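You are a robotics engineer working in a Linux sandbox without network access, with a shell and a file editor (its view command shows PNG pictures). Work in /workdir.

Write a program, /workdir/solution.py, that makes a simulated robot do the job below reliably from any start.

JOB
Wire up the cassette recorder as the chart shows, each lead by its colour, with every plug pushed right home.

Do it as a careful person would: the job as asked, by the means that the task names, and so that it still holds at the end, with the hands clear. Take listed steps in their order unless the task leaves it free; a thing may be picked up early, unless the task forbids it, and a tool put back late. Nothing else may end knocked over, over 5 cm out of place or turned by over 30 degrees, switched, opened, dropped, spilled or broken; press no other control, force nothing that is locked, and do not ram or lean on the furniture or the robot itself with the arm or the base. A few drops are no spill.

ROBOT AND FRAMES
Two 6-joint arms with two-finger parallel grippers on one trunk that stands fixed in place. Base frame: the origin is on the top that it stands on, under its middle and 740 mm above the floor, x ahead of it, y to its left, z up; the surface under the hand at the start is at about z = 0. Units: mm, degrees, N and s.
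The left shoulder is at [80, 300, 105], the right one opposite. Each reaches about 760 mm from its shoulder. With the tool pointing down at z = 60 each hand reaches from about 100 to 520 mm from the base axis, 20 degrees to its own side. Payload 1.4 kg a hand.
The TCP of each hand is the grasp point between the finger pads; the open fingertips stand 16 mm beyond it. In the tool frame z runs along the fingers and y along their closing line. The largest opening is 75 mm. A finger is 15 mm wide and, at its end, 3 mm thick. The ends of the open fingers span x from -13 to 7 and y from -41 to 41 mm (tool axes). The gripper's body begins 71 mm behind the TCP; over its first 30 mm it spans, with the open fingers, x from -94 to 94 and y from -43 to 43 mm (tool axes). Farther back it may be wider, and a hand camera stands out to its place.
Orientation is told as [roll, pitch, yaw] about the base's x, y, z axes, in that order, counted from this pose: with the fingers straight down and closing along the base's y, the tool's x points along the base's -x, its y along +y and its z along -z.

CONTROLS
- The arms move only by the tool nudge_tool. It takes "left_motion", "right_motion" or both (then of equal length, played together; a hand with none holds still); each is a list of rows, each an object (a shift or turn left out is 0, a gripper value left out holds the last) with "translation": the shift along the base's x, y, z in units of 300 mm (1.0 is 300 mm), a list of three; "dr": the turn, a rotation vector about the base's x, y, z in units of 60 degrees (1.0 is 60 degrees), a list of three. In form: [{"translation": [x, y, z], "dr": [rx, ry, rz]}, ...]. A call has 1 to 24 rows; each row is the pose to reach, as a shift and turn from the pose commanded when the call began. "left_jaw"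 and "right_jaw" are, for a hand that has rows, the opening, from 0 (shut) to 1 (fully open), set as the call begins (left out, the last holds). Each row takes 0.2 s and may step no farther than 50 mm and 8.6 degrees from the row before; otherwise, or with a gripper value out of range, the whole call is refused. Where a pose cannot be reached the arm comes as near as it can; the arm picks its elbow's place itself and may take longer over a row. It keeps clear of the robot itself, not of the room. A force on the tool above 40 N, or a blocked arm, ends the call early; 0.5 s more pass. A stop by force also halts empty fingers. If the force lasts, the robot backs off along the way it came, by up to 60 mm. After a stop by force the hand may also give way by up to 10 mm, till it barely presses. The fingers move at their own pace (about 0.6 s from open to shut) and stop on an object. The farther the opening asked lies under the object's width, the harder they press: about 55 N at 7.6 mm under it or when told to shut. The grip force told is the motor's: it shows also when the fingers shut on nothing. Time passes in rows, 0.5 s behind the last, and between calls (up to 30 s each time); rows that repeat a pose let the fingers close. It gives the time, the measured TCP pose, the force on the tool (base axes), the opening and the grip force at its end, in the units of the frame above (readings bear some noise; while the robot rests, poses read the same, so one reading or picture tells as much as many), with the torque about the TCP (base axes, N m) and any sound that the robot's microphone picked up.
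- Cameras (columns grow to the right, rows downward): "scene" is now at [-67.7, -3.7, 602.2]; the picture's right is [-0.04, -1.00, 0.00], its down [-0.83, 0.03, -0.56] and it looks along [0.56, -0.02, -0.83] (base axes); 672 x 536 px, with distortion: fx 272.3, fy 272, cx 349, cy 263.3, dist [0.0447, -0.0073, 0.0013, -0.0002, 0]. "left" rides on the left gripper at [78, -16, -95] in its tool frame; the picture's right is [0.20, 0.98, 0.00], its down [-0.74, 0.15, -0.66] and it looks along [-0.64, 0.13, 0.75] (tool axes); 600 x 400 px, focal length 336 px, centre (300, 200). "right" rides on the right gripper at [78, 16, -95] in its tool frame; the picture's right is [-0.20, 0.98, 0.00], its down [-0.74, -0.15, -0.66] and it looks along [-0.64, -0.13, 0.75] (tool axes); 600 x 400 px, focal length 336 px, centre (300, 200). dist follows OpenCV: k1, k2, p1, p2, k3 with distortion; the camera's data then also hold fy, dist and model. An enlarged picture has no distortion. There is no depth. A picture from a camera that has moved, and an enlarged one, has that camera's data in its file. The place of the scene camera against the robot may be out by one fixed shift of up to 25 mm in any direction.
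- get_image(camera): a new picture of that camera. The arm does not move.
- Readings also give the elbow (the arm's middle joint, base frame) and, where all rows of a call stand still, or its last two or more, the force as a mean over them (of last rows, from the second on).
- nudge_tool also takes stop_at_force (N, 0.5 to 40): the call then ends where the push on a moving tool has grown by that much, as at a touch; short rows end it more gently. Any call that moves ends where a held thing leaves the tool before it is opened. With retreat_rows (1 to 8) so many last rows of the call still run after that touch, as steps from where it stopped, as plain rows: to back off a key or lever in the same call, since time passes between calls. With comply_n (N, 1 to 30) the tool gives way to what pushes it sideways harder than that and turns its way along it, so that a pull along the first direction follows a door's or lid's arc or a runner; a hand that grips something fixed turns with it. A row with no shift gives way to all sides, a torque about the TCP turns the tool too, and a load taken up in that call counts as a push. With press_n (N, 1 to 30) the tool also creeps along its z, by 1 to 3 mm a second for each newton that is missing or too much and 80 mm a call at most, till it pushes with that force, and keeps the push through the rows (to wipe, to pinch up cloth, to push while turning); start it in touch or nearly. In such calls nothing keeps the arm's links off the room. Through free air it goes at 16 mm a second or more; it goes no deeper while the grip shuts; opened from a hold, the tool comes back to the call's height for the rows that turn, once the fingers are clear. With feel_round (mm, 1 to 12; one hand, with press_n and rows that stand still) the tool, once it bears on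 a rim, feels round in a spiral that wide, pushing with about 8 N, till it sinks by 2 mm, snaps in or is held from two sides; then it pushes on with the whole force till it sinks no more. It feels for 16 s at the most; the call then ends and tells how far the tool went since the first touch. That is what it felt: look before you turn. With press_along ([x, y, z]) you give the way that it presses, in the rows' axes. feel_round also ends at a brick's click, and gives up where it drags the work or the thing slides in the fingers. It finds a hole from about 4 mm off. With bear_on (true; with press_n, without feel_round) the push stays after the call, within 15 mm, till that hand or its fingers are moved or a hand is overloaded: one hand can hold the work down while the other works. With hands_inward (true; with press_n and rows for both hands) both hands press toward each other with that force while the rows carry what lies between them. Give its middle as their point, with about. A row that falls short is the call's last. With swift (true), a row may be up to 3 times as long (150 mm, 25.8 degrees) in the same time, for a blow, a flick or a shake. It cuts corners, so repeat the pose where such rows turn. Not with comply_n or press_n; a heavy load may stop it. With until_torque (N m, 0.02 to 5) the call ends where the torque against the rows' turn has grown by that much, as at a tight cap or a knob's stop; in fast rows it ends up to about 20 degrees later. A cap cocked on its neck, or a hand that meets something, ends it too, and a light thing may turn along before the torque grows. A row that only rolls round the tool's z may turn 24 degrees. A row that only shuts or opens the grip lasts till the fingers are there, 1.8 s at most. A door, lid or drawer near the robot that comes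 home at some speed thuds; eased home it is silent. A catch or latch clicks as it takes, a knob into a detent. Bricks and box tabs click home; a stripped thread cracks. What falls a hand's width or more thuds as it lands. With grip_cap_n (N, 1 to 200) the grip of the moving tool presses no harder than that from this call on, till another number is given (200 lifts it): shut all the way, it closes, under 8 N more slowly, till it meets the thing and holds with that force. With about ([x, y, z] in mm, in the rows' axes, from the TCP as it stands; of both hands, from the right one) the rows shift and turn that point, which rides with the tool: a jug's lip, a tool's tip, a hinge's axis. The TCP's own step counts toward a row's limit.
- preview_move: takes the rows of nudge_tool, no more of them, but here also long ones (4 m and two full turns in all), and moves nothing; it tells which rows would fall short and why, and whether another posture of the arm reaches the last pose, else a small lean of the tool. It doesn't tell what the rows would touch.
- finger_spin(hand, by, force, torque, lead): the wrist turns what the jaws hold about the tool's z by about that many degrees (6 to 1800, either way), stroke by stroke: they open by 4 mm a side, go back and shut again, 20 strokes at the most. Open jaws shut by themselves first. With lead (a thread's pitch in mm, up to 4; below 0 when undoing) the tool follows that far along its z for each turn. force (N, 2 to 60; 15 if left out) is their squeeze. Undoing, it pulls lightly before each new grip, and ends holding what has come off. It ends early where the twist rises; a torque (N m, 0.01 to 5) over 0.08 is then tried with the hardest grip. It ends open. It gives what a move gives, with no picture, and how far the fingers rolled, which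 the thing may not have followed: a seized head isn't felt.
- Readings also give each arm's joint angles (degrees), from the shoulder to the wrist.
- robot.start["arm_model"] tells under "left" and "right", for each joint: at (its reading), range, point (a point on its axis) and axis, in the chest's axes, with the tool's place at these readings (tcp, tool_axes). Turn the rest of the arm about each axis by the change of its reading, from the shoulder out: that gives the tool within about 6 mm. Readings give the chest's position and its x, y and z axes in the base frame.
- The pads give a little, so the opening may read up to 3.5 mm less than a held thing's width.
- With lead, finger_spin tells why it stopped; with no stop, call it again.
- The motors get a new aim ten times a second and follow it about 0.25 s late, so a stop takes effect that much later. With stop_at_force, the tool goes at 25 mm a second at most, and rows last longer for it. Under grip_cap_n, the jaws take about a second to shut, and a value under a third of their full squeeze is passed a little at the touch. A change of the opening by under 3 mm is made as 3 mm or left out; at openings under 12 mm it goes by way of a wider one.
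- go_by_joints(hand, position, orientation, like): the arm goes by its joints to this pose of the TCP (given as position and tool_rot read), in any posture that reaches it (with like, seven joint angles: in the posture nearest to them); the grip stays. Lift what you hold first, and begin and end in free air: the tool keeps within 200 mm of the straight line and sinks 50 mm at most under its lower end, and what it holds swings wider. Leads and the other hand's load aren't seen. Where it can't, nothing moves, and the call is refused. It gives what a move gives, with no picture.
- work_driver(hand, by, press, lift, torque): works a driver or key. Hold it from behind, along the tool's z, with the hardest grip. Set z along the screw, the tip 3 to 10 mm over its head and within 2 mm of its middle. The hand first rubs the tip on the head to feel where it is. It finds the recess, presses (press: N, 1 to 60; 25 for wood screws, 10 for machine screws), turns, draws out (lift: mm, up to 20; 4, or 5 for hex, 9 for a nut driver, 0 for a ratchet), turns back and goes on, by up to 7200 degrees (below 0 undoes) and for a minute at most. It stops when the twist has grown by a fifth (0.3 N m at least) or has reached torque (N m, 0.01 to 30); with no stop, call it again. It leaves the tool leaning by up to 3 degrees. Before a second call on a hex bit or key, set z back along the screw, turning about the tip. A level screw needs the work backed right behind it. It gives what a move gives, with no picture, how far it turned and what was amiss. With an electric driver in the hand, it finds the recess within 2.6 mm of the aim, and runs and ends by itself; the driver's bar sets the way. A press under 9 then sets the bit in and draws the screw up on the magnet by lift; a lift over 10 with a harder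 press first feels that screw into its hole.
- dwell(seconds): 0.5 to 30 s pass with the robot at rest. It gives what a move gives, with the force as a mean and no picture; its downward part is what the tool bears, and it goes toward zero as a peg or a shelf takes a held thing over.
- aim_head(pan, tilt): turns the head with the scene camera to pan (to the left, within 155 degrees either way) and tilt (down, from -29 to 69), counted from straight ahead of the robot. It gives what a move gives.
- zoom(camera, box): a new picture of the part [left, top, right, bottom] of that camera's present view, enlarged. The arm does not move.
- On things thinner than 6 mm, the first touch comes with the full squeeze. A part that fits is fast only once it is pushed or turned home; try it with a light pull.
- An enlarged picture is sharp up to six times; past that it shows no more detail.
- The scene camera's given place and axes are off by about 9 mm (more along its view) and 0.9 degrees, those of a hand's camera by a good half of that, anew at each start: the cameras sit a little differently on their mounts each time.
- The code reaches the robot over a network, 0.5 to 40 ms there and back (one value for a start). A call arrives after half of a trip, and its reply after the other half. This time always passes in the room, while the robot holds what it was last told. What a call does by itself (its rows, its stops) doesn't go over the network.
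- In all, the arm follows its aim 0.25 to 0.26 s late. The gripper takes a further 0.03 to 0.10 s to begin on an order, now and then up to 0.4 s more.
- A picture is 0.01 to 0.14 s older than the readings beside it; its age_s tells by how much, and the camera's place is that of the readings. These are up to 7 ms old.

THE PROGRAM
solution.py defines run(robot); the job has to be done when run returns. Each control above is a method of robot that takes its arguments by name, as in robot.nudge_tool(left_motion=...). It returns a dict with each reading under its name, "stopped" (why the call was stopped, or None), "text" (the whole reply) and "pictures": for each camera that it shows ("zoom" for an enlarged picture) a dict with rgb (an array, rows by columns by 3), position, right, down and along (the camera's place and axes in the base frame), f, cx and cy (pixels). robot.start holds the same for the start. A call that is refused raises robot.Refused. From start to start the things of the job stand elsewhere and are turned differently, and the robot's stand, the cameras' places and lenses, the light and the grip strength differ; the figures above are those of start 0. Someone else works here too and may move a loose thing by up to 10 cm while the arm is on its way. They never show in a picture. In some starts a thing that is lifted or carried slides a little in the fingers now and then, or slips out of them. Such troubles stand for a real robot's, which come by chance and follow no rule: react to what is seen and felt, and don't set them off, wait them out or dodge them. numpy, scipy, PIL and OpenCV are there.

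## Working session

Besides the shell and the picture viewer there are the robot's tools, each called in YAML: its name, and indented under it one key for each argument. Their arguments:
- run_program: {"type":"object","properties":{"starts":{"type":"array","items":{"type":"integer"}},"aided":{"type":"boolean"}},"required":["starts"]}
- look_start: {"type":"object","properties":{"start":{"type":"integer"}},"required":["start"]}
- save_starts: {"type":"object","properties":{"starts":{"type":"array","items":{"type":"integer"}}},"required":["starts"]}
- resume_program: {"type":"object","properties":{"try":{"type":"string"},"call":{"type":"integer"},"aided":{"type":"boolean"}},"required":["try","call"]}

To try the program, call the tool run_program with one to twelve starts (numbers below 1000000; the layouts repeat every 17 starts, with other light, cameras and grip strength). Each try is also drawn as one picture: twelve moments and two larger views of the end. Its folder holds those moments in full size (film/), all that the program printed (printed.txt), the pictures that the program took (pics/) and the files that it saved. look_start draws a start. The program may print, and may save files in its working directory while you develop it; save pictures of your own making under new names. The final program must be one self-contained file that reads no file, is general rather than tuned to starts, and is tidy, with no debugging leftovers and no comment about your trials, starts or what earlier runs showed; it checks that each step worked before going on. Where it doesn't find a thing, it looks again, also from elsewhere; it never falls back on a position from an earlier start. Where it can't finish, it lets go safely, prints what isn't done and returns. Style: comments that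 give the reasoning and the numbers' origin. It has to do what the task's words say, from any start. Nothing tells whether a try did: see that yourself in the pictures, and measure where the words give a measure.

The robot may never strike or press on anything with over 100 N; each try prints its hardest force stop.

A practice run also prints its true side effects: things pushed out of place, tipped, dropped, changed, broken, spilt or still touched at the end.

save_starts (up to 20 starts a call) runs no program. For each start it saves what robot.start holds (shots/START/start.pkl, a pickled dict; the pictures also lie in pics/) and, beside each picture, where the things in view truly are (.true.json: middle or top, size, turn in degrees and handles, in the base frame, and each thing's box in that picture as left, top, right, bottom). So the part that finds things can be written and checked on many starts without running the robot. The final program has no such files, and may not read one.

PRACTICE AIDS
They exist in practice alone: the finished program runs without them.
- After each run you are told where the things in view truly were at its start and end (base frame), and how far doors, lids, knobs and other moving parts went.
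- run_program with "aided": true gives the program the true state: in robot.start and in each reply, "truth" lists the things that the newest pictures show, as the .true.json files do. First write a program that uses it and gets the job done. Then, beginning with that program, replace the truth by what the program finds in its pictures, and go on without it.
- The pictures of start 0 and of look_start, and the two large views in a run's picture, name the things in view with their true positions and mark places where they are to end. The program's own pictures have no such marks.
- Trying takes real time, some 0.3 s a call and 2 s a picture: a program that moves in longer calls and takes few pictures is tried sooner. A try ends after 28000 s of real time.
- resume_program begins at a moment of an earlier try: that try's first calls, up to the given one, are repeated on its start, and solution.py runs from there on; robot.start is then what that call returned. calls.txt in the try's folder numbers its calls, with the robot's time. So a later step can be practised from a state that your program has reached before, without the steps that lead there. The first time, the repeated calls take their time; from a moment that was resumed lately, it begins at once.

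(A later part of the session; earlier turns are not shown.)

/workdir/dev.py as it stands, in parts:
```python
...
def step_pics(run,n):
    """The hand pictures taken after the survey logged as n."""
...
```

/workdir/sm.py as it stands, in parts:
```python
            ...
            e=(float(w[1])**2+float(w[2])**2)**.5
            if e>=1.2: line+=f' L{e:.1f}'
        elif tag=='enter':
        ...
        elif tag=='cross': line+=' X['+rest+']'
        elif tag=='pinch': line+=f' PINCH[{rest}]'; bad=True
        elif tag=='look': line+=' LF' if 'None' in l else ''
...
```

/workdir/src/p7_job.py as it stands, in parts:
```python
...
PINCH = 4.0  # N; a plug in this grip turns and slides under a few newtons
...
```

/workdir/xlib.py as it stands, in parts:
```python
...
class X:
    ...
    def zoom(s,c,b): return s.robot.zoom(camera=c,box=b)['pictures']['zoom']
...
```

run_program:
  starts: [70,87,77,94,65,82,74,75,76,63,64,78]

```text
start 70: the program ran to its end; ended at 762 s after 594 calls; force stops 0; side effects: none; picture: runs/027_start70/film.png
truly, at the start (base frame, mm): white lead middle [216.0, 208.0, 3.0]; white plug middle [305.0, 258.0, 6.0], turned -78.0 degrees; white plug middle [317.0, 199.0, 6.0], turned -78.0 degrees; red lead middle [222.0, 76.0, 3.0]; red plug middle [310.0, 129.0, 6.0], turned -76.0 degrees; red plug middle [324.0, 71.0, 6.0], turned -76.0 degrees; blue lead middle [212.0, 315.0, 3.0]; blue plug middle [293.0, 376.0, 6.0], turned -70.0 degrees; blue plug middle [313.0, 319.0, 6.0], turned -70.0 degrees; green lead middle [252.0, -248.0, 3.0]; green plug middle [338.0, -193.0, 6.0], turned -75.0 degrees; green plug middle [354.0, -251.0, 6.0], turned -75.0 degrees; yellow lead middle [221.0, -14.0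, 3.0]; yellow plug middle [317.0, 22.0, 6.0], turned -87.0 degrees; yellow plug middle [321.0, -38.0, 6.0], turned -87.0 degrees; black lead middle [149.0, -58.0, 4.0]
truly, at the end (base frame, mm): white lead middle [304.0, 196.0, 20.0]; white plug middle [393.0, 274.0, 38.0], turned -90.0 degrees; white plug middle [393.0, 119.0, 38.0], turned -90.0 degrees; red lead middle [303.0, 151.0, 21.0]; red plug middle [393.0, 226.0, 38.0], turned -90.0 degrees; red plug middle [393.0, 75.0, 38.0], turned -90.0 degrees; blue lead middle [308.0, 257.0, 25.0]; blue plug middle [393.0, 350.0, 38.0], turned -90.0 degrees; blue plug middle [393.0, 163.0, 38.0], turned -90.0 degrees; green lead middle [310.0, -154.0, 25.0]; green plug middle [393.0, -57.0, 38.0], turned -90.0 degrees; green plug middle [393.0, -254.0, 38.0], turned -91.0 degrees; yellow lead middle [303.0, -41.0, 20.0]; yellow plug middle [393.0, 31.0, 38.0], turned -90.0 degrees; yellow plug middle [393.0, -115.0, 38.0], turned -90.0 degrees; black lead middle [305.0, -96.0, 22.0]
All six leads are plugged in and home.

start 87: the program ran to its end; ended at 747 s after 581 calls; force stops 0; side effects: none; picture: runs/027_start87/film.png
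truly, at the start (base frame, mm): white lead middle [216.0, 208.0, 3.0]; white plug middle [305.0, 258.0, 6.0], turned -78.0 degrees; white plug middle [317.0, 199.0, 6.0], turned -78.0 degrees; red lead middle [222.0, 76.0, 3.0]; red plug middle [310.0, 129.0, 6.0], turned -76.0 degrees; red plug middle [324.0, 71.0, 6.0], turned -76.0 degrees; blue lead middle [212.0, 315.0, 3.0]; blue plug middle [293.0, 376.0, 6.0], turned -70.0 degrees; blue plug middle [313.0, 319.0, 6.0], turned -70.0 degrees; green lead middle [252.0, -248.0, 3.0]; green plug middle [338.0, -193.0, 6.0], turned -75.0 degrees; green plug middle [354.0, -251.0, 6.0], turned -75.0 degrees; yellow lead middle [221.0, -14.0, 3.0]; yellow plug middle [317.0, 22.0, 6.0], turned -87.0 degrees; yellow plug middle [321.0, -38.0, 6.0], turned -87.0 degrees; black lead middle [149.0, -58.0, 4.0]
truly, at the end (base frame, mm): white lead middle [304.0, 196.0, 20.0]; white plug middle [393.0, 274.0, 38.0], turned -90.0 degrees; white plug middle [393.0, 119.0, 38.0], turned -90.0 degrees; red lead middle [303.0, 151.0, 21.0]; red plug middle [393.0, 226.0, 38.0], turned -90.0 degrees; red plug middle [393.0, 75.0, 38.0], turned -90.0 degrees; blue lead middle [308.0, 257.0, 25.0]; blue plug middle [393.0, 350.0, 38.0], turned -90.0 degrees; blue plug middle [393.0, 163.0, 38.0], turned -90.0 degrees; green lead middle [310.0, -154.0, 25.0]; green plug middle [393.0, -57.0, 38.0], turned -90.0 degrees; green plug middle [393.0, -254.0, 38.0], turned -91.0 degrees; yellow lead middle [303.0, -41.0, 20.0]; yellow plug middle [393.0, 31.0, 38.0], turned -90.0 degrees; yellow plug middle [393.0, -115.0, 38.0], turned -91.0 degrees; black lead middle [305.0, -96.0, 22.0]
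All six leads are plugged in and home.

start 77: the program ran to its end; ended at 811 s after 628 calls; force stops 0; side effects: none; picture: runs/027_start77/film.png
truly, at the start (base frame, mm): white lead middle [225.0, 121.0, 3.0]; white plug middle [303.0, 186.0, 6.0], turned -67.0 degrees; white plug middle [326.0, 131.0, 6.0], turned -67.0 degrees; red lead middle [241.0, 33.0, 3.0]; red plug middle [336.0, 71.0, 6.0], turned -86.0 degrees; red plug middle [341.0, 11.0, 6.0], turned -86.0 degrees; blue lead middle [245.0, 328.0, 3.0]; blue plug middle [344.0, 352.0, 6.0], turned -94.0 degrees; blue plug middle [340.0, 292.0, 6.0], turned -94.0 degrees; green lead middle [194.0, -288.0, 3.0]; green plug middle [285.0, -241.0, 6.0], turned -80.0 degrees; green plug middle [295.0, -301.0, 6.0], turned -80.0 degrees; yellow lead middle [201.0, -78.0, 5.0]; yellow plug middle [292.0, -29.0, 6.0], turned -78.0 degrees; yellow plug middle [300.0, -86.0, 6.0], turned -79.0 degrees; black lead middle [217.0, -148.0, 4.0]
truly, at the end (base frame, mm): white lead middle [304.0, 146.0, 20.0]; white plug middle [393.0, 224.0, 38.0], turned -90.0 degrees; white plug middle [393.0, 69.0, 38.0], turned -90.0 degrees; red lead middle [303.0, 101.0, 21.0]; red plug middle [393.0, 176.0, 38.0], turned -90.0 degrees; red plug middle [393.0, 25.0, 38.0], turned -90.0 degrees; blue lead middle [308.0, 206.0, 25.0]; blue plug middle [393.0, 300.0, 38.0], turned -90.0 degrees; blue plug middle [393.0, 113.0, 38.0], turned -90.0 degrees; green lead middle [312.0, -207.0, 19.0]; green plug middle [393.0, -107.0, 38.0], turned -90.0 degrees; green plug middle [393.0, -304.0, 38.0], turned -90.0 degrees; yellow lead middle [308.0, -82.0, 19.0]; yellow plug middle [393.0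, -19.0, 38.0], turned -90.0 degrees; yellow plug middle [393.0, -165.0, 38.0], turned -90.0 degrees; black lead middle [305.0, -146.0, 22.0]
All six leads are plugged in and home.

start 94: the program ran to its end; ended at 784 s after 611 calls; force stops 1, the hardest at 40 N; side effects: none; picture: runs/027_start94/film.png
truly, at the start (base frame, mm): white lead middle [225.0, 121.0, 3.0]; white plug middle [303.0, 186.0, 6.0], turned -67.0 degrees; white plug middle [326.0, 131.0, 6.0], turned -67.0 degrees; red lead middle [241.0, 33.0, 3.0]; red plug middle [336.0, 71.0, 6.0], turned -86.0 degrees; red plug middle [341.0, 11.0, 6.0], turned -86.0 degrees; blue lead middle [245.0, 328.0, 3.0]; blue plug middle [344.0, 352.0, 6.0], turned -94.0 degrees; blue plug middle [340.0, 292.0, 6.0], turned -94.0 degrees; green lead middle [194.0, -288.0, 3.0]; green plug middle [285.0, -241.0, 6.0], turned -80.0 degrees; green plug middle [295.0, -301.0, 6.0], turned -80.0 degrees; yellow lead middle [201.0, -78.0, 5.0]; yellow plug middle [292.0, -29.0, 6.0], turned -78.0 degrees; yellow plug middle [300.0, -86.0, 6.0], turned -79.0 degrees; black lead middle [217.0, -148.0, 4.0]
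truly, at the end (base frame, mm): white lead middle [304.0, 147.0, 20.0]; white plug middle [393.0, 224.0, 38.0], turned -90.0 degrees; white plug middle [393.0, 69.0, 38.0], turned -90.0 degrees; red lead middle [303.0, 101.0, 20.0]; red plug middle [393.0, 176.0, 38.0], turned -90.0 degrees; red plug middle [393.0, 25.0, 38.0], turned -90.0 degrees; blue lead middle [308.0, 206.0, 25.0]; blue plug middle [393.0, 300.0, 38.0], turned -90.0 degrees; blue plug middle [393.0, 113.0, 38.0], turned -90.0 degrees; green lead middle [311.0, -206.0, 24.0]; green plug middle [393.0, -107.0, 38.0], turned -90.0 degrees; green plug middle [393.0, -304.0, 38.0], turned -90.0 degrees; yellow lead middle [306.0, -84.0, 20.0]; yellow plug middle [393.0, -19.0, 38.0], turned -90.0 degrees; yellow plug middle [393.0, -165.0, 38.0], turned -90.0 degrees; black lead middle [305.0, -145.0, 22.0]
All six leads are plugged in and home.

start 65: the program ran to its end; ended at 748 s after 578 calls; force stops 0; side effects: none; picture: runs/027_start65/film.png
truly, at the start (base frame, mm): white lead middle [212.0, 130.0, 5.0]; white plug middle [314.0, 137.0, 6.0], turned -104.0 degrees; white plug middle [299.0, 79.0, 6.0], turned -105.0 degrees; red lead middle [241.0, -4.0, 3.0]; red plug middle [339.0, 26.0, 6.0], turned -90.0 degrees; red plug middle [339.0, -34.0, 6.0], turned -90.0 degrees; blue lead middle [188.0, 191.0, 4.0]; blue plug middle [265.0, 262.0, 6.0], turned -63.0 degrees; blue plug middle [286.0, 206.0, 7.0], turned -63.0 degrees; green lead middle [170.0, -305.0, 3.0]; green plug middle [264.0, -267.0, 6.0], turned -85.0 degrees; green plug middle [269.0, -327.0, 6.0], turned -85.0 degrees; yellow lead middle [186.0, -110.0, 3.0]; yellow plug middle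 [270.0, -51.0, 6.0], turned -73.0 degrees; yellow plug middle [288.0, -109.0, 6.0], turned -73.0 degrees; black lead middle [234.0, -143.0, 4.0]
truly, at the end (base frame, mm): white lead middle [304.0, 97.0, 20.0]; white plug middle [393.0, 174.0, 38.0], turned -90.0 degrees; white plug middle [393.0, 19.0, 38.0], turned -90.0 degrees; red lead middle [303.0, 51.0, 21.0]; red plug middle [393.0, 126.0, 38.0], turned -90.0 degrees; red plug middle [393.0, -25.0, 38.0], turned -90.0 degrees; blue lead middle [310.0, 157.0, 21.0]; blue plug middle [393.0, 250.0, 38.0], turned -90.0 degrees; blue plug middle [393.0, 63.0, 38.0], turned -90.0 degrees; green lead middle [310.0, -255.0, 24.0]; green plug middle [393.0, -157.0, 38.0], turned -90.0 degrees; green plug middle [393.0, -354.0, 38.0], turned -90.0 degrees; yellow lead middle [303.0, -142.0, 20.0]; yellow plug middle [393.0, -69.0, 38.0], turned -90.0 degrees; yellow plug middle [393.0, -215.0, 38.0], turned -91.0 degrees; black lead middle [305.0, -196.0, 22.0]
All six leads are plugged in and home.

start 82: the program ran to its end; ended at 723 s after 565 calls; force stops 0; side effects: none; picture: runs/027_start82/film.png
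truly, at the start (base frame, mm): white lead middle [212.0, 130.0, 5.0]; white plug middle [314.0, 137.0, 6.0], turned -104.0 degrees; white plug middle [299.0, 79.0, 6.0], turned -105.0 degrees; red lead middle [241.0, -4.0, 3.0]; red plug middle [339.0, 26.0, 6.0], turned -90.0 degrees; red plug middle [339.0, -34.0, 6.0], turned -90.0 degrees; blue lead middle [188.0, 191.0, 4.0]; blue plug middle [265.0, 262.0, 6.0], turned -63.0 degrees; blue plug middle [286.0, 206.0, 7.0], turned -63.0 degrees; green lead middle [170.0, -305.0, 3.0]; green plug middle [264.0, -267.0, 6.0], turned -85.0 degrees; green plug middle [269.0, -327.0, 6.0], turned -85.0 degrees; yellow lead middle [186.0, -110.0, 3.0]; yellow plug middle [270.0, -51.0, 6.0], turned -73.0 degrees; yellow plug middle [288.0, -109.0, 6.0], turned -73.0 degrees; black lead middle [234.0, -143.0, 4.0]
truly, at the end (base frame, mm): white lead middle [304.0, 97.0, 20.0]; white plug middle [393.0, 174.0, 38.0], turned -90.0 degrees; white plug middle [393.0, 19.0, 38.0], turned -90.0 degrees; red lead middle [303.0, 52.0, 21.0]; red plug middle [393.0, 126.0, 38.0], turned -90.0 degrees; red plug middle [393.0, -25.0, 38.0], turned -91.0 degrees; blue lead middle [309.0, 157.0, 20.0]; blue plug middle [393.0, 250.0, 38.0], turned -90.0 degrees; blue plug middle [393.0, 63.0, 38.0], turned -91.0 degrees; green lead middle [310.0, -255.0, 24.0]; green plug middle [393.0, -157.0, 38.0], turned -90.0 degrees; green plug middle [393.0, -354.0, 38.0], turned -90.0 degrees; yellow lead middle [303.0, -141.0, 20.0]; yellow plug middle [393.0, -69.0, 38.0], turned -90.0 degrees; yellow plug middle [393.0, -215.0, 38.0], turned -91.0 degrees; black lead middle [305.0, -196.0, 22.0]
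All six leads are plugged in and home.

start 74: the program ran to its end; ended at 716 s after 550 calls; force stops 0; side effects: none; picture: runs/027_start74/film.png
truly, at the start (base frame, mm): white lead middle [144.0, 61.0, 3.0]; white plug middle [245.0, 73.0, 6.0], turned -100.0 degrees; white plug middle [234.0, 14.0, 7.0], turned -100.0 degrees; red lead middle [245.0, 18.0, 3.0]; red plug middle [337.0, 62.0, 6.0], turned -82.0 degrees; red plug middle [346.0, 3.0, 6.0], turned -82.0 degrees; blue lead middle [174.0, 228.0, 3.0]; blue plug middle [273.0, 252.0, 6.0], turned -94.0 degrees; blue plug middle [269.0, 192.0, 6.0], turned -94.0 degrees; green lead middle [236.0, -370.0, 3.0]; green plug middle [332.0, -334.0, 6.0], turned -87.0 degrees; green plug middle [335.0, -394.0, 6.0], turned -87.0 degrees; yellow lead middle [226.0, -96.0, 3.0]; yellow plug middle [324.0, -65.0, 6.0], turned -90.0 degrees; yellow plug middle [324.0, -125.0, 6.0], turned -90.0 degrees; black lead middle [182.0, -194.0, 3.0]
truly, at the end (base frame, mm): white lead middle [304.0, 98.0, 19.0]; white plug middle [393.0, 174.0, 38.0], turned -90.0 degrees; white plug middle [393.0, 19.0, 38.0], turned -90.0 degrees; red lead middle [304.0, 50.0, 20.0]; red plug middle [393.0, 126.0, 38.0], turned -90.0 degrees; red plug middle [393.0, -25.0, 38.0], turned -90.0 degrees; blue lead middle [308.0, 157.0, 24.0]; blue plug middle [393.0, 250.0, 38.0], turned -90.0 degrees; blue plug middle [393.0, 63.0, 38.0], turned -90.0 degrees; green lead middle [310.0, -256.0, 25.0]; green plug middle [393.0, -157.0, 38.0], turned -90.0 degrees; green plug middle [393.0, -354.0, 38.0], turned -91.0 degrees; yellow lead middle [303.0, -142.0, 20.0]; yellow plug middle [393.0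, -69.0, 38.0], turned -90.0 degrees; yellow plug middle [393.0, -215.0, 38.0], turned -90.0 degrees; black lead middle [306.0, -196.0, 20.0]
All six leads are plugged in and home.

start 75: the program ran to its end; ended at 823 s after 642 calls; force stops 0; side effects: none; picture: runs/027_start75/film.png
truly, at the start (base frame, mm): white lead middle [169.0, -51.0, 3.0]; white plug middle [266.0, -20.0, 6.0], turned -89.0 degrees; white plug middle [267.0, -80.0, 6.0], turned -89.0 degrees; red lead middle [254.0, -106.0, 4.0]; red plug middle [350.0, -78.0, 6.0], turned -88.0 degrees; red plug middle [352.0, -138.0, 6.0], turned -88.0 degrees; blue lead middle [238.0, 106.0, 3.0]; blue plug middle [297.0, 189.0, 6.0], turned -52.0 degrees; blue plug middle [333.0, 142.0, 6.0], turned -52.0 degrees; green lead middle [254.0, -365.0, 3.0]; green plug middle [350.0, -401.0, 6.0], turned -128.0 degrees; green plug middle [313.0, -448.0, 6.0], turned -128.0 degrees; yellow lead middle [186.0, -185.0, 3.0]; yellow plug middle [283.0, -151.0, 6.0], turned -88.0 degrees; yellow plug middle [285.0, -211.0, 6.0], turned -88.0 degrees; black lead middle [262.0, -261.0, 3.0]
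truly, at the end (base frame, mm): white lead middle [308.0, -16.0, 21.0]; white plug middle [393.0, 74.0, 38.0], turned -89.0 degrees; white plug middle [393.0, -81.0, 38.0], turned -90.0 degrees; red lead middle [308.0, -41.0, 22.0]; red plug middle [393.0, 26.0, 38.0], turned -91.0 degrees; red plug middle [393.0, -125.0, 38.0], turned -91.0 degrees; blue lead middle [308.0, 56.0, 26.0]; blue plug middle [393.0, 150.0, 38.0], turned -90.0 degrees; blue plug middle [393.0, -37.0, 38.0], turned -90.0 degrees; green lead middle [310.0, -356.0, 26.0]; green plug middle [393.0, -257.0, 38.0], turned -91.0 degrees; green plug middle [393.0, -454.0, 38.0], turned -90.0 degrees; yellow lead middle [303.0, -241.0, 20.0]; yellow plug middle [393.0, -169.0, 38.0], turned -90.0 degrees; yellow plug middle [393.0, -315.0, 38.0], turned -90.0 degrees; black lead middle [306.0, -296.0, 19.0]
All six leads are plugged in and home.

start 76: the program ran to its end; ended at 908 s after 712 calls; force stops 0; side effects: none; picture: runs/027_start76/film.png
truly, at the start (base frame, mm): white lead middle [167.0, 111.0, 5.0]; white plug middle [270.0, 120.0, 7.0], turned -99.0 degrees; white plug middle [254.0, 62.0, 7.0], turned -101.0 degrees; red lead middle [245.0, 67.0, 3.0]; red plug middle [345.0, 90.0, 6.0], turned -95.0 degrees; red plug middle [340.0, 30.0, 6.0], turned -95.0 degrees; blue lead middle [176.0, 169.0, 3.0]; blue plug middle [258.0, 230.0, 6.0], turned -71.0 degrees; blue plug middle [278.0, 173.0, 6.0], turned -71.0 degrees; green lead middle [180.0, -233.0, 4.0]; green plug middle [281.0, -234.0, 7.0], turned -106.0 degrees; green plug middle [265.0, -292.0, 6.0], turned -108.0 degrees; yellow lead middle [248.0, -46.0, 3.0]; yellow plug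 middle [344.0, -13.0, 6.0], turned -88.0 degrees; yellow plug middle [346.0, -73.0, 6.0], turned -88.0 degrees; black lead middle [198.0, -167.0, 4.0]
truly, at the end (base frame, mm): white lead middle [308.0, 138.0, 21.0]; white plug middle [393.0, 224.0, 38.0], turned -90.0 degrees; white plug middle [393.0, 69.0, 38.0], turned -90.0 degrees; red lead middle [303.0, 101.0, 23.0]; red plug middle [393.0, 176.0, 38.0], turned -90.0 degrees; red plug middle [393.0, 25.0, 38.0], turned -90.0 degrees; blue lead middle [309.0, 210.0, 25.0]; blue plug middle [393.0, 300.0, 38.0], turned -90.0 degrees; blue plug middle [393.0, 113.0, 38.0], turned -90.0 degrees; green lead middle [310.0, -204.0, 24.0]; green plug middle [393.0, -107.0, 38.0], turned -90.0 degrees; green plug middle [393.0, -304.0, 38.0], turned -91.0 degrees; yellow lead middle [306.0, -107.0, 21.0]; yellow plug middle [393.0, -19.0, 38.0], turned -91.0 degrees; yellow plug middle [393.0, -165.0, 38.0], turned -90.0 degrees; black lead middle [306.0, -136.0, 23.0]
All six leads are plugged in and home.

start 63: the program ran to its end; ended at 755 s after 586 calls; force stops 0; side effects: none; picture: runs/027_start63/film.png
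truly, at the start (base frame, mm): white lead middle [239.0, 43.0, 3.0]; white plug middle [333.0, 82.0, 6.0], turned -85.0 degrees; white plug middle [338.0, 22.0, 6.0], turned -85.0 degrees; red lead middle [231.0, -38.0, 3.0]; red plug middle [331.0, -18.0, 6.0], turned -96.0 degrees; red plug middle [325.0, -78.0, 6.0], turned -96.0 degrees; blue lead middle [239.0, 167.0, 3.0]; blue plug middle [332.0, 207.0, 6.0], turned -84.0 degrees; blue plug middle [338.0, 147.0, 6.0], turned -84.0 degrees; green lead middle [251.0, -345.0, 3.0]; green plug middle [352.0, -350.0, 6.0], turned -108.0 degrees; green plug middle [331.0, -407.0, 6.0], turned -111.0 degrees; yellow lead middle [251.0, -165.0, 3.0]; yellow plug middle [345.0, -126.0, 6.0], turned -84.0 degrees; yellow plug middle [351.0, -186.0, 6.0], turned -84.0 degrees; black lead middle [213.0, -255.0, 3.0]
truly, at the end (base frame, mm): white lead middle [304.0, 47.0, 20.0]; white plug middle [393.0, 124.0, 38.0], turned -90.0 degrees; white plug middle [393.0, -31.0, 38.0], turned -90.0 degrees; red lead middle [303.0, 1.0, 21.0]; red plug middle [393.0, 76.0, 38.0], turned -90.0 degrees; red plug middle [393.0, -75.0, 38.0], turned -90.0 degrees; blue lead middle [308.0, 106.0, 25.0]; blue plug middle [393.0, 200.0, 38.0], turned -90.0 degrees; blue plug middle [393.0, 13.0, 38.0], turned -90.0 degrees; green lead middle [310.0, -306.0, 26.0]; green plug middle [393.0, -207.0, 38.0], turned -90.0 degrees; green plug middle [393.0, -404.0, 38.0], turned -90.0 degrees; yellow lead middle [303.0, -192.0, 20.0]; yellow plug middle [393.0, -119.0, 38.0], turned -90.0 degrees; yellow plug middle [393.0, -265.0, 38.0], turned -90.0 degrees; black lead middle [305.0, -246.0, 22.0]
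All six leads are plugged in and home.

start 64: the program ran to its end; ended at 1026 s after 777 calls; force stops 0; side effects: none; picture: runs/027_start64/film.png
truly, at the start (base frame, mm): white lead middle [236.0, 121.0, 3.0]; white plug middle [337.0, 148.0, 6.0], turned -108.0 degrees; white plug middle [318.0, 91.0, 6.0], turned -108.0 degrees; red lead middle [254.0, 2.0, 3.0]; red plug middle [348.0, 43.0, 6.0], turned -83.0 degrees; red plug middle [355.0, -16.0, 6.0], turned -83.0 degrees; blue lead middle [129.0, 129.0, 3.0]; blue plug middle [219.0, 176.0, 6.0], turned -80.0 degrees; blue plug middle [230.0, 117.0, 6.0], turned -80.0 degrees; green lead middle [178.0, -350.0, 3.0]; green plug middle [260.0, -289.0, 6.0], turned -71.0 degrees; green plug middle [280.0, -346.0, 6.0], turned -71.0 degrees; yellow lead middle [199.0, -85.0, 3.0]; yellow plug middle [299.0, -67.0, 6.0], turned -96.0 degrees; yellow plug middle [292.0, -127.0, 6.0], turned -97.0 degrees; black lead middle [204.0, -164.0, 3.0]
truly, at the end (base frame, mm): white lead middle [309.0, 100.0, 17.0]; white plug middle [393.0, 174.0, 38.0], turned -90.0 degrees; white plug middle [393.0, 19.0, 38.0], turned -90.0 degrees; red lead middle [302.0, 51.0, 24.0]; red plug middle [393.0, 126.0, 38.0], turned -90.0 degrees; red plug middle [393.0, -25.0, 38.0], turned -91.0 degrees; blue lead middle [329.0, 128.0, 26.0]; blue plug middle [393.0, 250.0, 38.0], turned -89.0 degrees; blue plug middle [393.0, 63.0, 38.0], turned -90.0 degrees; green lead middle [310.0, -255.0, 26.0]; green plug middle [393.0, -157.0, 38.0], turned -90.0 degrees; green plug middle [393.0, -354.0, 38.0], turned -91.0 degrees; yellow lead middle [304.0, -150.0, 20.0]; yellow plug middle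 [393.0, -69.0, 38.0], turned -90.0 degrees; yellow plug middle [393.0, -215.0, 38.0], turned -90.0 degrees; black lead middle [305.0, -196.0, 22.0]
All six leads are plugged in and home.

start 78: the program ran to its end; ended at 755 s after 590 calls; force stops 0; side effects: none; picture: runs/027_start78/film.png
truly, at the start (base frame, mm): white lead middle [168.0, 26.0, 4.0]; white plug middle [259.0, 72.0, 6.0], turned -81.0 degrees; white plug middle [268.0, 12.0, 7.0], turned -81.0 degrees; red lead middle [249.0, 26.0, 3.0]; red plug middle [348.0, 52.0, 6.0], turned -93.0 degrees; red plug middle [345.0, -8.0, 6.0], turned -93.0 degrees; blue lead middle [231.0, 240.0, 3.0]; blue plug middle [328.0, 272.0, 6.0], turned -89.0 degrees; blue plug middle [329.0, 212.0, 6.0], turned -89.0 degrees; green lead middle [175.0, -373.0, 3.0]; green plug middle [258.0, -313.0, 6.0], turned -71.0 degrees; green plug middle [277.0, -370.0, 6.0], turned -71.0 degrees; yellow lead middle [195.0, -104.0, 3.0]; yellow plug middle [286.0, -59.0, 6.0], turned -81.0 degrees; yellow plug middle [296.0, -118.0, 6.0], turned -81.0 degrees; black lead middle [258.0, -214.0, 3.0]
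truly, at the end (base frame, mm): white lead middle [304.0, 96.0, 21.0]; white plug middle [393.0, 174.0, 38.0], turned -90.0 degrees; white plug middle [393.0, 19.0, 38.0], turned -90.0 degrees; red lead middle [304.0, 52.0, 20.0]; red plug middle [393.0, 126.0, 38.0], turned -90.0 degrees; red plug middle [393.0, -25.0, 38.0], turned -90.0 degrees; blue lead middle [308.0, 157.0, 24.0]; blue plug middle [393.0, 250.0, 38.0], turned -90.0 degrees; blue plug middle [393.0, 63.0, 38.0], turned -90.0 degrees; green lead middle [311.0, -256.0, 24.0]; green plug middle [393.0, -157.0, 38.0], turned -90.0 degrees; green plug middle [393.0, -354.0, 38.0], turned -90.0 degrees; yellow lead middle [302.0, -143.0, 22.0]; yellow plug middle [393.0, -69.0, 38.0], turned -90.0 degrees; yellow plug middle [393.0, -215.0, 38.0], turned -90.0 degrees; black lead middle [306.0, -196.0, 20.0]
All six leads are plugged in and home.
```

```bash
cd /workdir && cp -r src src027 && python3 - <<'E'
s=open('sm.py').read()
s=s.replace("line+=f' PINCH[{rest}]'; bad=True","line+=f' PINCH[{w[0]} {w[2]}]'\n        elif tag=='slide': line+=f' S[{w[0]} {w[1]}]'")
s=s.replace("""            if e>=1.2: line+=f' L{e:.1f}'""","""            if e>=1.8: line+=f' L{e:.1f}'""")
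open('sm.py','w').write(s)
E
python3 sm.py -q $(ls runs | grep ^027_) | grep -v "T12+0 $" | cut -c1-230
```

```text
== 027_start63
139 T3+9 7(-75,-151,-7)r c0.0/0 r1.6 SHIFT[9 right -37.8 -93.9 -9 -50. -122. -23 -14 -46. 0. 21.0] S[-10 0]
279 T6+6 10(-93,-213,-50)r c1.01/0 r1.75 SHIFT[10 right -93.1 -213.1 -50 -50. -226. -38 -5 -25. 0. 21.0] S[30 0]
== 027_start64
58 T1+11 X[0 0 1 4] 0(-182,238,60)L c0.4/0 r4.01 H(37 -11 3 0.50) E(7. -1.9 2.3) H(35 -11 4 0.51) E(7.2 0. -1.) P20/19N:0.1
101 T2+10 !0:6.4 PROUD[0 left 0] d(-0.8 2.) P32/29N:2.3
131 T2+10 !0:6.4 PROUD[0 left 1] d(-0.1 2.3) PULL[-26.5 295.6 38.2 True] ASIDE[0 -75. 296.8 0]
159 T1+11 X[0 1] 0(-75,306,41)l c0.0/0 r3.17 SHIFT[4 left -68.2 134.2 -19 -95. 91.2 -39 -14 -25. 0. 21.0] S[0 10]
371 T6+6 10(-116,-192,-27)r c0.02/0 r3.29 H(27 -10 0 0.65) L1.9 E(1.7 0.4 -1.) H(27 -10 0 0.65) E(2.2 0.5 -0.6) P20/21N:0.4
414 T7+5 7(-79,-120,31)r c1.0/0 r3.09 SHIFT[7 right -79. -120.1 31 -95. -173. 31 -5 -25. 0. 21.0] S[20 10]
508 T9+3 4(-83,126,-51)l c1.85/0 r2.18 SHIFT[4 left -83.1 125.8 -51 -80. 61. -58 -14 -25. 0. 21.0] S[20 -20]
531 T9+3 4(-75,67,-61)l c1.01/0 r2.02 PINCH[1.5 12.3] d(2.9 1.7) S[-10 -20] H(27 -13 1 0.55) ASIDE[4 -50. 111. -35]
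== 027_start65
130 T3+9 X[9 9 7 10] 2(-54,74,1)l c0.03/0 r2.85 SHIFT[4 left -103.4 116.8 -47 -80. 101. -39 -14 -25. 0. 21.0]
364 T9+3 8(-129,-219,4)R c0.01/0 r1.71 H(33 -13 5 0.62) ASIDE[8 -95. -229.2 -11]
== 027_start70
172 T4+8 9(-59,-103,-21)r c1.0/0 r2.12 SHIFT[9 left -58.7 -103. -21 -50. -162. -33 -5 -46. 0. 21.0] d(-1.2 1.8) S[10 -10]
268 T6+6 5(-47,0,-42)l c0.12/0 r0.91 PINCH[1.5 12.4] S[-20 0] H(28 -11 8 0.54) ASIDE[5 -80. 93. -31]
398 T9+3 0(-101,327,20)l c0.0/0 r0.27 H(25 -10 0 0.65) L2.8 E(1. -0. -0.5) H(25 -10 0 0.64) E(7.3 0. 0.3) P20/21N:0.3
== 027_start74
280 T7+5 0(-120,298,-3)L c0.0/0 r1.1 H(34 -10 -0 0.61 s0.56) L2.3 E(-0.3 0.1 -6.6) H(34 -10 -1 0.62) L2.5 E(4.8 -1. -0.2) P20/19N:-0.1
426 T11+1 8(-35,-274,-7)r c0.07/0 r0.16 S[-10 0] H(24 -9 -0 0.51) E(-2.4 -0.2 -0.7) H(24 -10 1 0.49) E(4.3 0.3 0.) P32/32N:2.8
== 027_start75
247 T6+6 4(-126,65,-1)r c1.0/0 r3.39 SHIFT[4 left -126.1 64.9 -1 -110. 17.8 -6 -32 -25. 0. 21.0] S[-40 -10]
306 T7+5 1(-125,151,58)r c1.0/0 r2.45 SHIFT[1 right -125.2 150.7 58 -80. 136. 30 -14 -25. 0. 21.0] S[0 20]
331 T7+5 1(-79,141,35)r c1.01/0 r1.99 SHIFT[1 right -79.1 141. 35 -50. 106. 7 -14 -25. 0. 21.0] S[0 -10]
== 027_start76
133 T3+9 X[3 4 4 8 4 3 2 10] 8(-110,-242,-60)r c0.22/0 r3.44 SHIFT[11 right -142.1 -294.7 -53 -80. -311.8 -34 -14 -25. 0. 21.0]
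160 T3+9 X[3 4 4 8 4 3 2 10] 8(-86,-242,-62)r c1.04/0 r3.86 SHIFT[8 right -86. -242.5 -62 -95. -133.8 -33 -5 -25. 0. 21.0] S[10 -10]
371 T8+4 0(-133,247,64)N c1.0/0 r4.01 SHIFT[0 left -132.9 246.7 64 -80. 190. 31 -32 -25. 0. 21.0] d(-3.7 0.9) S[30 10]
467 T10+2 X[4 2] 4(-123,60,-71)l c1.0/0 r2.82 SHIFT[4 left -123. 59.9 -71 -80. 41. -58 -5 -25. 0. 21.0] S[20 10]
521 T11+1 2(-34,99,8)l c1.89/0 r1.41 SHIFT[2 left -34.5 99.4 8 -95. 72. 35 -14 -46. 0. 21.0] d(-6.5 7.3) S[-10 0]
543 T11+1 2(-92,85,45)N c1.04/0 r1.18 SHIFT[2 left -92.2 85.4 45 -80. 122. 43 -5 -25. 0. 21.0] d(-7.7 3.2)
== 027_start77
98 T2+10 10(-79,-206,-47)r c1.0/0 r2.25 SHIFT[10 right -78.7 -206. -47 -80. -146. -33 -14 -25. 0. 21.0] S[20 0]
125 T2+10 10(-72,-155,-36)r c1.0/0 r2.05 SHIFT[10 left -72.4 -155.4 -36 -65. -126. -22 -14 -25. 0. 21.0] S[-40 10]
152 T2+10 11(-98,-302,10)R c0.0/0 r2.02 d(-0.1 2.3) W12.3 H(32 -13 6 0.64) ASIDE[11 -80. -292.4 19]
288 T5+7 1(-90,188,23)l c0.0/0 r0.86 H(27 -10 0 0.51) L3.1 E(-1. 1.4 -6.7) H(26 -10 -3 0.41) E(5.6 -0.3 1.3) P32/29N:1.8
== 027_start78
21 T0+12 X[4 5] 4(-124,61,9)l c0.88/0 r3.02 d(-2.4 3.1) S[0 10] H(26 -13 1 0.60) ASIDE[4 -50. 0.9 22]
50 T0+12 2(-41,99,-2)l c0.0/0 r2.0 SHIFT[1 left -151.9 152.6 46 -110. 84.3 14 -14 -25. 0. 21.0]
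435 T10+2 5(-46,31,-35)r c0.6/0 r0.8 STOP[right None right hand out of reach approached as far as the ]
== 027_start82
132 T3+9 X[9 9 7 10] 2(-54,73,0)l c0.02/0 r3.06 SHIFT[4 left -103.6 117.5 -48 -95. 101. -47 -14 -25. 0. 21.0] S[0 -10]
267 T6+6 X[9 9 7 10] 6(-123,-0,18)r c0.01/0 r1.66 H(27 -10 0 0.72) E(0.3 -2.2 -1.9) H(27 -10 -0 0.70) E(5. 0. 0.3) P24/21N:-0.5
== 027_start87
61 T1+11 X[10 9] 10(-118,-158,-49)R c0.01/0 r2.57 d(2.6 1.1) H(33 -12 4 0.51) L3.8 L2.4 E(2.8 -0.1 -2.8) H(34 -10 0 0.58) E(3.1 0.1 -0.3) P24/24N:-0.1
183 T4+8 9(-60,-104,-22)r c1.0/0 r2.24 SHIFT[9 left -60.4 -104.1 -22 -50. -162. -33 -5 -46. 0. 21.0] d(-1.1 3.) S[20 -10]
== 027_start94
95 T2+10 10(-79,-206,-46)r c1.0/0 r2.25 SHIFT[10 right -78.8 -206.4 -46 -80. -146. -33 -14 -25. 0. 21.0] S[20 0]
122 T2+10 10(-71,-157,-36)r c1.0/0 r2.06 SHIFT[10 left -71.2 -156.6 -36 -65. -126. -23 -14 -25. 0. 21.0] S[-30 10]
149 T2+10 11(-98,-302,10)R c0.0/0 r1.37 d(1.2 2.6) STOP[right stopped in row 1 right hand: the force on the tool pas]
214 T3+9 10(-63,-133,-26)r c0.33/0 r1.21 H(25 -8 -3 0.48) E(-0.9 0.1 -0.2) H(28 -10 -1 0.49) E(3.1 -0.3 -0.7) P20/20N:-1.0
```

```bash
cd /workdir && python3 sm.py $(ls runs | grep "^02[57]_") | grep -E "\)[LR] c" | sed -E 's/X\[[^]]*\] //; s/ c[0-9.]+\/[0-9] r[0-9.]+//' | cut -c1-120; sed -n '/^149 /,/^157 /p' runs/027_start94/log.txt | grep -v " table \| seat "| cut -c1-200; python3 - <<'E'
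from dev import *
print([os.path.basename(f) for f in step_pics('027_start94',149)])
E
```

```text
344 T8+4 1(-116,187,51)L H(34 -11 0 0.50) L2.3 E(7.4 0.4 0.1) P20/19N:-3.1
363 T7+5 8(-128,-219,5)R d(1.8 1.6) H(30 -10 -0 0.61) L2.3 E(4.3 0.2 -0.1) P20/18N:0.5
588 T11+1 11(-128,-286,-82)R H(31 -12 4 0.54) L3.6 E(6. -0.9 -1.9) P32/34N:4.0
387 T8+4 10(-87,-220,-66)R H(31 -10 -1 0.64) E(4.3 -0.4 0.5) P20/21N:0.3
480 T10+2 11(-98,-302,10)R H(31 -11 0 0.66) L2.2 E(4.5 -0.2 -0.) P20/21N:0.1
302 T8+4 1(-150,156,42)L H(31 -15 4 0.36) ASIDE[1 -95. 166. 24]
466 T11+1 8(-77,-222,31)R S[0 -20] H(35 -10 -0 0.56) L2.2 E(7.4 0.4 0.1) P20/21N:-1.2
310 T8+4 0(-117,309,-3)L H(31 -10 -0 0.62) L2.1 E(5.3 -0.2 -0.4) P20/23N:0.7
234 T6+6 0(-110,303,2)L H(32 -10 0 0.61) L2.2 E(5.9 0.7 -0.) P20/22N:0.6
308 T8+4 3(-76,229,-17)L H(33 -9 -1 0.63) E(6.5 -1.1 0.4) P20/18N:0.8
58 T1+11 0(-182,238,60)L H(37 -11 3 0.50) E(7. -1.9 2.3) H(35 -11 4 0.51) E(7.2 0. -1.) P20/19N:0.1
590 T10+2 8(-133,-239,20)R H(31 -10 1 0.71) L2.8 E(6.1 1. 0.4) P20/19N:0.3
364 T9+3 8(-129,-219,4)R H(33 -13 5 0.62) ASIDE[8 -95. -229.2 -11]
57 T1+11 10(-121,-156,-52)R H(32 -10 -0 0.52) E(5. -0.2 0.2) P20/19N:-1.7
59 T1+11 1(-132,149,38)L H(34 -10 -0 0.48) L2.4 E(5.4 0.8 0.) P20/18N:-1.0
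280 T7+5 0(-120,298,-3)L H(34 -10 -0 0.61 s0.56) L2.3 E(-0.3 0.1 -6.6) H(34 -10 -1 0.62) L2.5 E(4.8 -1. -0.2) P20/19N:-0
465 T10+2 0(-105,334,71)L H(31 -10 1 0.56) L2.0 L2.0 E(2.9 0.3 -0.9) P32/31N:1.9
152 T2+10 11(-98,-302,10)R d(-0.1 2.3) W12.3 H(32 -13 6 0.64) ASIDE[11 -80. -292.4 19]
379 T9+3 8(-129,-219,5)R H(32 -10 1 0.68) L1.9 E(5.1 0.8 0.3) P24/21N:-0.2
61 T1+11 10(-118,-158,-49)R d(2.6 1.1) H(33 -12 4 0.51) L3.8 L2.4 E(2.8 -0.1 -2.8) H(34 -10 0 0.58) E(3.1 0.1 -0.3) P24/
149 T2+10 11(-98,-302,10)R d(1.2 2.6) STOP[right stopped in row 1 right hand: the force on the tool pas]
151 plan (green, ([ -98.1, -301.6,    6. ]), 10, 11, RIGHT, 0.0, 0, (11, 10, 1, 2, 8, 6, 4, 5, 3, 0), 1.37)
154 down (([2.6, 1.2, 2.6]), ([-1.4,  0. ,  3.6]), True)
155 stop (right, stopped in row 1 (right hand): the force on the tool passed its limit at 40 N (the readings are from after the stop); the commanded pose is now the measured one, [], ([0.4, 1.4, 0.6])
168 lying (blue, 2, [2.45, 2.42])
169 lying (white, 2, [2.53, 2.53])
170 lying (red, 2, [2.27, 2.19])
171 lying (yellow, 1, [2.22, 1.27])
172 lying (black, 1, [2.02])
173 lying (green, 2, [2.46, 2.45])
176 plan (white, ([-90.3, 188.3,   6. ]), 23, 1, left, 0.0, 0, (1, 11, 10, 2, 8, 6, 4, 5, 3, 0), 1.31)
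179 down (([ 0.4, -1.6,  0.9]), ([-0.7,  0.1,  2.9]), True)
180 width 11.6
183 held (([ 27.1,  -0.2, -10. ]), (0.1), 0.55, 1.0, 11.6)
186 line [-6.8  1.4 -0.4]
188 line [-4.8  1.3 -0.9]
190 line [-3.1 -1.5  0.8]
192 enter (([ 4.8, -0.2, -0.1]), ([-7. ,  0. ,  1.2]))
195 push 16/18N:-0.2 20/20N:-0.2
208 lying (blue, 2, [2.45, 2.41])
209 lying (white, 1, [2.36, -2.23])
210 lying (red, 2, [2.24, 2.22])
211 lying (yellow, 1, [2.2, 1.37])
212 lying (black, 1, [2.03])
213 lying (green, 2, [2.47, 2.45])
216 plan (black, ([ -62.8, -132.7,    6. ]), -26, 10, right, 0.33, 0, (10, 2, 11, 8, 6, 4, 5, 3, 0), 1.21)
219 down (([1. , 1.6, 0.7]), ([-0.5,  0.1,  1.7]), True)
220 width 11.6
223 held (([24.7,  0.1, -8.2]), (-3.1), 0.48, 1.0, 11.6)
226 line [-3.9  0.5  0.8]
228 enter (([-0.9,  0.1, -0.2]), ([-5.2, -1. ,  0.2]))
229 held (([27.5,  0. , -9.9]), (-0.7), 0.49, 1.0, 11.6)
232 line [-4.7  0.2 -1.3]
234 line [-2.3 -0.3 -0.2]
236 enter (([ 3.1, -0.3, -0.7]), ([-6.1,  0.4,  2.9]))
239 push 16/14N:1.1 20/20N:-1.0
252 lying (blue, 2, [2.44, 2.41])
253 lying (white, 1, [2.35])
254 lying (red, 2, [2.24, 2.18])
255 lying (yellow, 1, [2.54, 1.26])
256 lying (green, 2, [2.46, 2.45])
259 plan (red, ([-56.5,  69.1,   6. ]), 4, 2, left, 0.01, 0, (2, 11, 8, 6, 4, 5, 3, 0), 0.9)
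262 down (([ 0.7, -2.3,  1.1]), ([-0.7,  1.2,  2.5]), True)
263 width 11.2
266 held (([ 27.5,  -0.2, -10.1]), (0.4), 0.67, 1.0, 11.2)
269 line [-3.9 -0.8 -0.8]
271 enter (([ 5.1, -0. ,  0.2]), ([-2.1, -0.1, -1.4]))
274 push 16/14N:0.1 20/19N:0.1
287 lying (blue, 2, [2.42, 2.41])
288 lying (white, 1, [2.36])
289 lying (red, 1, [2.21])
290 lying (yellow, 1, [2.56, 1.27])
291 lying (green, 2, [2.47, 2.44])
294 plan (white, ([-58.5, 120.9,   6. ]), -26, 4, left, 0.14, 0, (4, 5, 11, 8, 6, 3, 0), 0.86)
297 down (([3.5, 0.5, 1.1]), ([-0.4,  1.2,  2. ]), True)
298 width 11.2
301 held (([ 24.2,  -0.2, -10.5]), (1.1), 0.54, 1.0, 11.6)
304 line [-3.5  0.7  1.8]
306 line [-3.9 -1.5  1.5]
308 line [-2.5  0.3 -0.6]
310 enter (([ 5.5, -0.1, -0.1]), ([-4.4,  1.2,  0.1]))
313 push 16/15N:1.1 20/19N:0.1
326 lying (blue, 2, [2.43, 2.41])
327 lying (red, 1, [2.17])
328 lying (yellow, 1, [2.56, 1.28])
329 lying (green, 2, [2.47, 2.45])
332 plan (red, ([-51.1,   9.3,   6. ]), -44, 5, left, 0.13, 0, (5, 11, 8, 6, 3, 0), 0.82)
335 down (([2.3, 0.3, 1. ]), ([-1.2,  2. ,  2.3]), True)
336 width 11.6
339 held (([ 24.3,  -0.2, -10.3]), (0.9), 0.56, 1.0, 11.6)
342 line [-5.2  0.6 -0.2]
344 enter (([ 5.9, -0.1,  0. ]), ([-1.8, -0.4, -0.8]))
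347 push 16/15N:0.6 20/19N:0.6
360 lying (blue, 2, [2.44, 2.41])
361 lying (yellow, 1, [2.55, 1.28])
362 lying (green, 2, [2.47, 2.44])
365 plan (blue, ([-52.9, 289.1,   6. ]), -3, 3, left, 0.0, 0, (3, 0, 11, 8, 6), 0.57)
368 down (([2.3, 0.4, 1. ]), ([-0.1, -0.1,  2.4]), True)
369 width 11.6
372 held (([24.6, -0.3, -9.8]), (0.1), 0.63, 1.0, 11.6)
375 line [-2.1 -1.4  1.1]
377 line [-2.7 -0.5  0. ]
379 enter (([ 3.5, -0.1,  0.2]), ([-2.7,  0.4, -0.5]))
383 push 16/15N:4.6 20/20N:0.7 24/24N:0.7
396 lying (blue, 1, [2.25])
397 lying (yellow, 1, [2.55, 1.27])
398 lying (green, 2, [2.47, 2.45])
401 plan (blue, ([-63.9, 328.3,   6. ]), 59, 0, left, 0.0, 0, (0, 11, 8, 6), 0.56)
402 look (left, ([-79. , 303.2,  87. ]), 52, None)
403 look (left, ([-76. , 303.2,  45.8]), 56, None)
404 down (([ 1.5, -2.4, -0.6]), ([-2. , -1.2,  5.1]), False)
405 width 11.6
408 held (([27.2, -0.3, -9.4]), (-1.3), 0.62, 0.92, 11.6)
411 line [-3.5 -0.7 -0.1]
413 enter (([ 5.3, -0.2,  0.2]), ([-2.6, -0.5, -0.9]))
416 push 16/13N:1.0 20/21N:0.6
429 lying (yellow, 1, [2.55, 1.27])
430 lying (green, 2, [2.47, 2.45])
433 plan (yellow, ([-88.9,  -3. ,   6. ]), 44, 6, right, 0.0, 0, (6, 11, 8), 0.24)
436 down (([2.5, 0.6, 0.7]), ([-1.8, -1.3,  3.1]), True)
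437 width 11.6
440 held (([25.5,  0.1, -9.9]), (0.1), 0.75, 1.0, 11.6)
443 line [-3.9 -0.2  3.3]
445 line [-2.1  0.1  2.2]
447 line [-2.6  1.6  0.5]
449 enter (([ 3.9, -0.1,  0.2]), ([-3.2, -0.8, -0.6]))
453 push 16/15N:4.0 20/20N:0.3 24/22N:0.3
466 lying (green, 2, [2.46, 2.46])
469 plan (green, ([ -91.8, -311.4,    6. ]), -10, 11, right, 0.0, 1, (11, 8), 0.11)
472 down (([1.4, 0.1, 1.3]), ([-1.5, -0.7,  3. ]), True)
473 width 11.6
476 held (([ 26.5,   0.1, -10.1]), (0.6), 0.68, 1.0, 11.6)
479 line [-5.4 -0.4 -1.2]
481 line [-2.3 -0.2  1.1]
483 enter (([5.7, 0.2, 0.2]), ([-2.4,  0.6, -1.6]))
486 push 16/13N:0.0 20/18N:-0.0
499 lying (green, 1, [2.35])
502 plan (green, ([ -88.4, -217. ,    6. ]), 38, 8, right, 0.26, 0, (8,), 0.31)
505 down (([ 1.7, -1.8,  0.8]), ([-1.2, -0.8,  2.2]), True)
506 width 11.6
507 slide [-30   0   0]
509 held (([ 26.4,   0.1, -10.1]), (0.3), 0.67, 1.0, 11.6)
512 line [-3.8 -0.3  0.1]
514 enter (([3.5, 0.3, 0.4]), ([-4.3, -1.2,  0. ]))
518 push 16/14N:3.9 20/19N:0.7 24/22N:0.7
['210_right.png', '212_right.png']
```

```bash
cd /workdir && sed -n 210,218p runs/027_start94/calls.txt; cat > solution.py <<'E'
def run(robot):
    keys=('right_position','right_tool_rot','right_ft_force','right_torque','right_gripper_width','right_joint angles','stopped','time_s')
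    print([robot.start.get(k) for k in keys])
    robot.get_image(camera='right'); robot.zoom(camera='scene',box=[380,150,600,330])
    r=robot.nudge_tool(right_motion=[{'translation':[0,0,0]}]*5,right_jaw=0,grip_cap_n=200)
    print([r.get(k) for k in keys])
E
```

```text
210 259.6 s nudge_tool
211 261.1 s nudge_tool
212 261.1 s get_image
213 264.5 s nudge_tool
214 264.5 s zoom
215 264.9 s get_image
216 267.7 s nudge_tool
217 267.7 s get_image
218 270.7 s nudge_tool
```

resume_program:
  try: "027_start94"
  call: 214

```text
start 94: the program ran to its end; ended at 266 s after 3 calls; force stops 1, the hardest at 40 N; side effects: white lead a is still touched; picture: runs/028_start94/film.png
truly, at the start (base frame, mm): white lead middle [225.0, 121.0, 3.0]; white plug middle [303.0, 186.0, 6.0], turned -67.0 degrees; white plug middle [326.0, 131.0, 6.0], turned -67.0 degrees; red lead middle [241.0, 33.0, 3.0]; red plug middle [336.0, 71.0, 6.0], turned -86.0 degrees; red plug middle [341.0, 11.0, 6.0], turned -86.0 degrees; blue lead middle [245.0, 328.0, 3.0]; blue plug middle [344.0, 352.0, 6.0], turned -94.0 degrees; blue plug middle [340.0, 292.0, 6.0], turned -94.0 degrees; green lead middle [194.0, -288.0, 3.0]; green plug middle [285.0, -241.0, 6.0], turned -80.0 degrees; green plug middle [295.0, -301.0, 6.0], turned -80.0 degrees; yellow lead middle [201.0, -78.0, 5.0]; yellow plug middle [292.0, -29.0, 6.0], turned -78.0 degrees; yellow plug middle [300.0, -86.0, 6.0], turned -79.0 degrees; black lead middle [217.0, -148.0, 4.0]
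truly, at the end (base frame, mm): white lead middle [257.0, 198.0, 13.0]; white plug middle [366.0, 223.0, 37.0], turned -90.0 degrees; white plug middle [333.0, 130.0, 7.0], turned -107.0 degrees; red lead middle [242.0, 34.0, 3.0]; red plug middle [336.0, 71.0, 7.0], turned -86.0 degrees; red plug middle [343.0, 15.0, 6.0], turned -86.0 degrees; blue lead middle [245.0, 328.0, 3.0]; blue plug middle [344.0, 352.0, 6.0], turned -94.0 degrees; blue plug middle [340.0, 292.0, 6.0], turned -94.0 degrees; green lead middle [198.0, -264.0, 3.0]; green plug middle [287.0, -240.0, 7.0], turned -99.0 degrees; green plug middle [301.0, -306.0, 7.0], turned -100.0 degrees; yellow lead middle [273.0, -116.0, 12.0]; yellow plug middle [307.0, -7.0, 6.0], turned -51.0 degrees; yellow plug middle [393.0, -165.0, 38.0], turned -91.0 degrees; black lead middle [277.0, -53.0, 18.0]
[[290.6, -348.8, 276.5], [0.0, -55.0, -9.9], [1.1, 0.2, -0.2], [0.0, -0.04, -0.01], 25.2, [-13.8, -38.9, 0.0, 108.9, 55.0, 86.8, -2.2], None, 264.5]
[[290.6, -348.7, 276.6], [0.0, -55.0, -9.9], [-0.4, 0.1, 0.5], [0.01, 0.0, -0.04], 0.0, [-13.8, -38.9, 0.0, 108.9, 55.0, 86.8, -2.2], None, 266.3]
```

```bash
cd /workdir && sed -n 176,200p runs/027_start94/calls.txt | awk '{printf "%s:%s:%s ",$1,$2,substr($4,1,3)}'; wc -l runs/027_start94/calls.txt
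```

```text
176:210.3:zoo 177:210.4:zoo 178:216.0:pre 179:216.0:pre 180:216.0:pre 181:217.5:nud 182:220.5:nud 183:220.5:get 184:223.5:nud 185:223.5:get 186:226.4:nud 187:229.1:nud 188:229.9:nud 189:231.5:nud 190:231.5:pre 191:232.8:nud 192:234.1:nud 193:234.1:pre 194:235.4:nud 195:235.4:zoo 196:235.5:zoo 197:235.5:zoo 198:235.5:zoo 199:241.4:pre 200:243.1:nud 611 runs/027_start94/calls.txt
```

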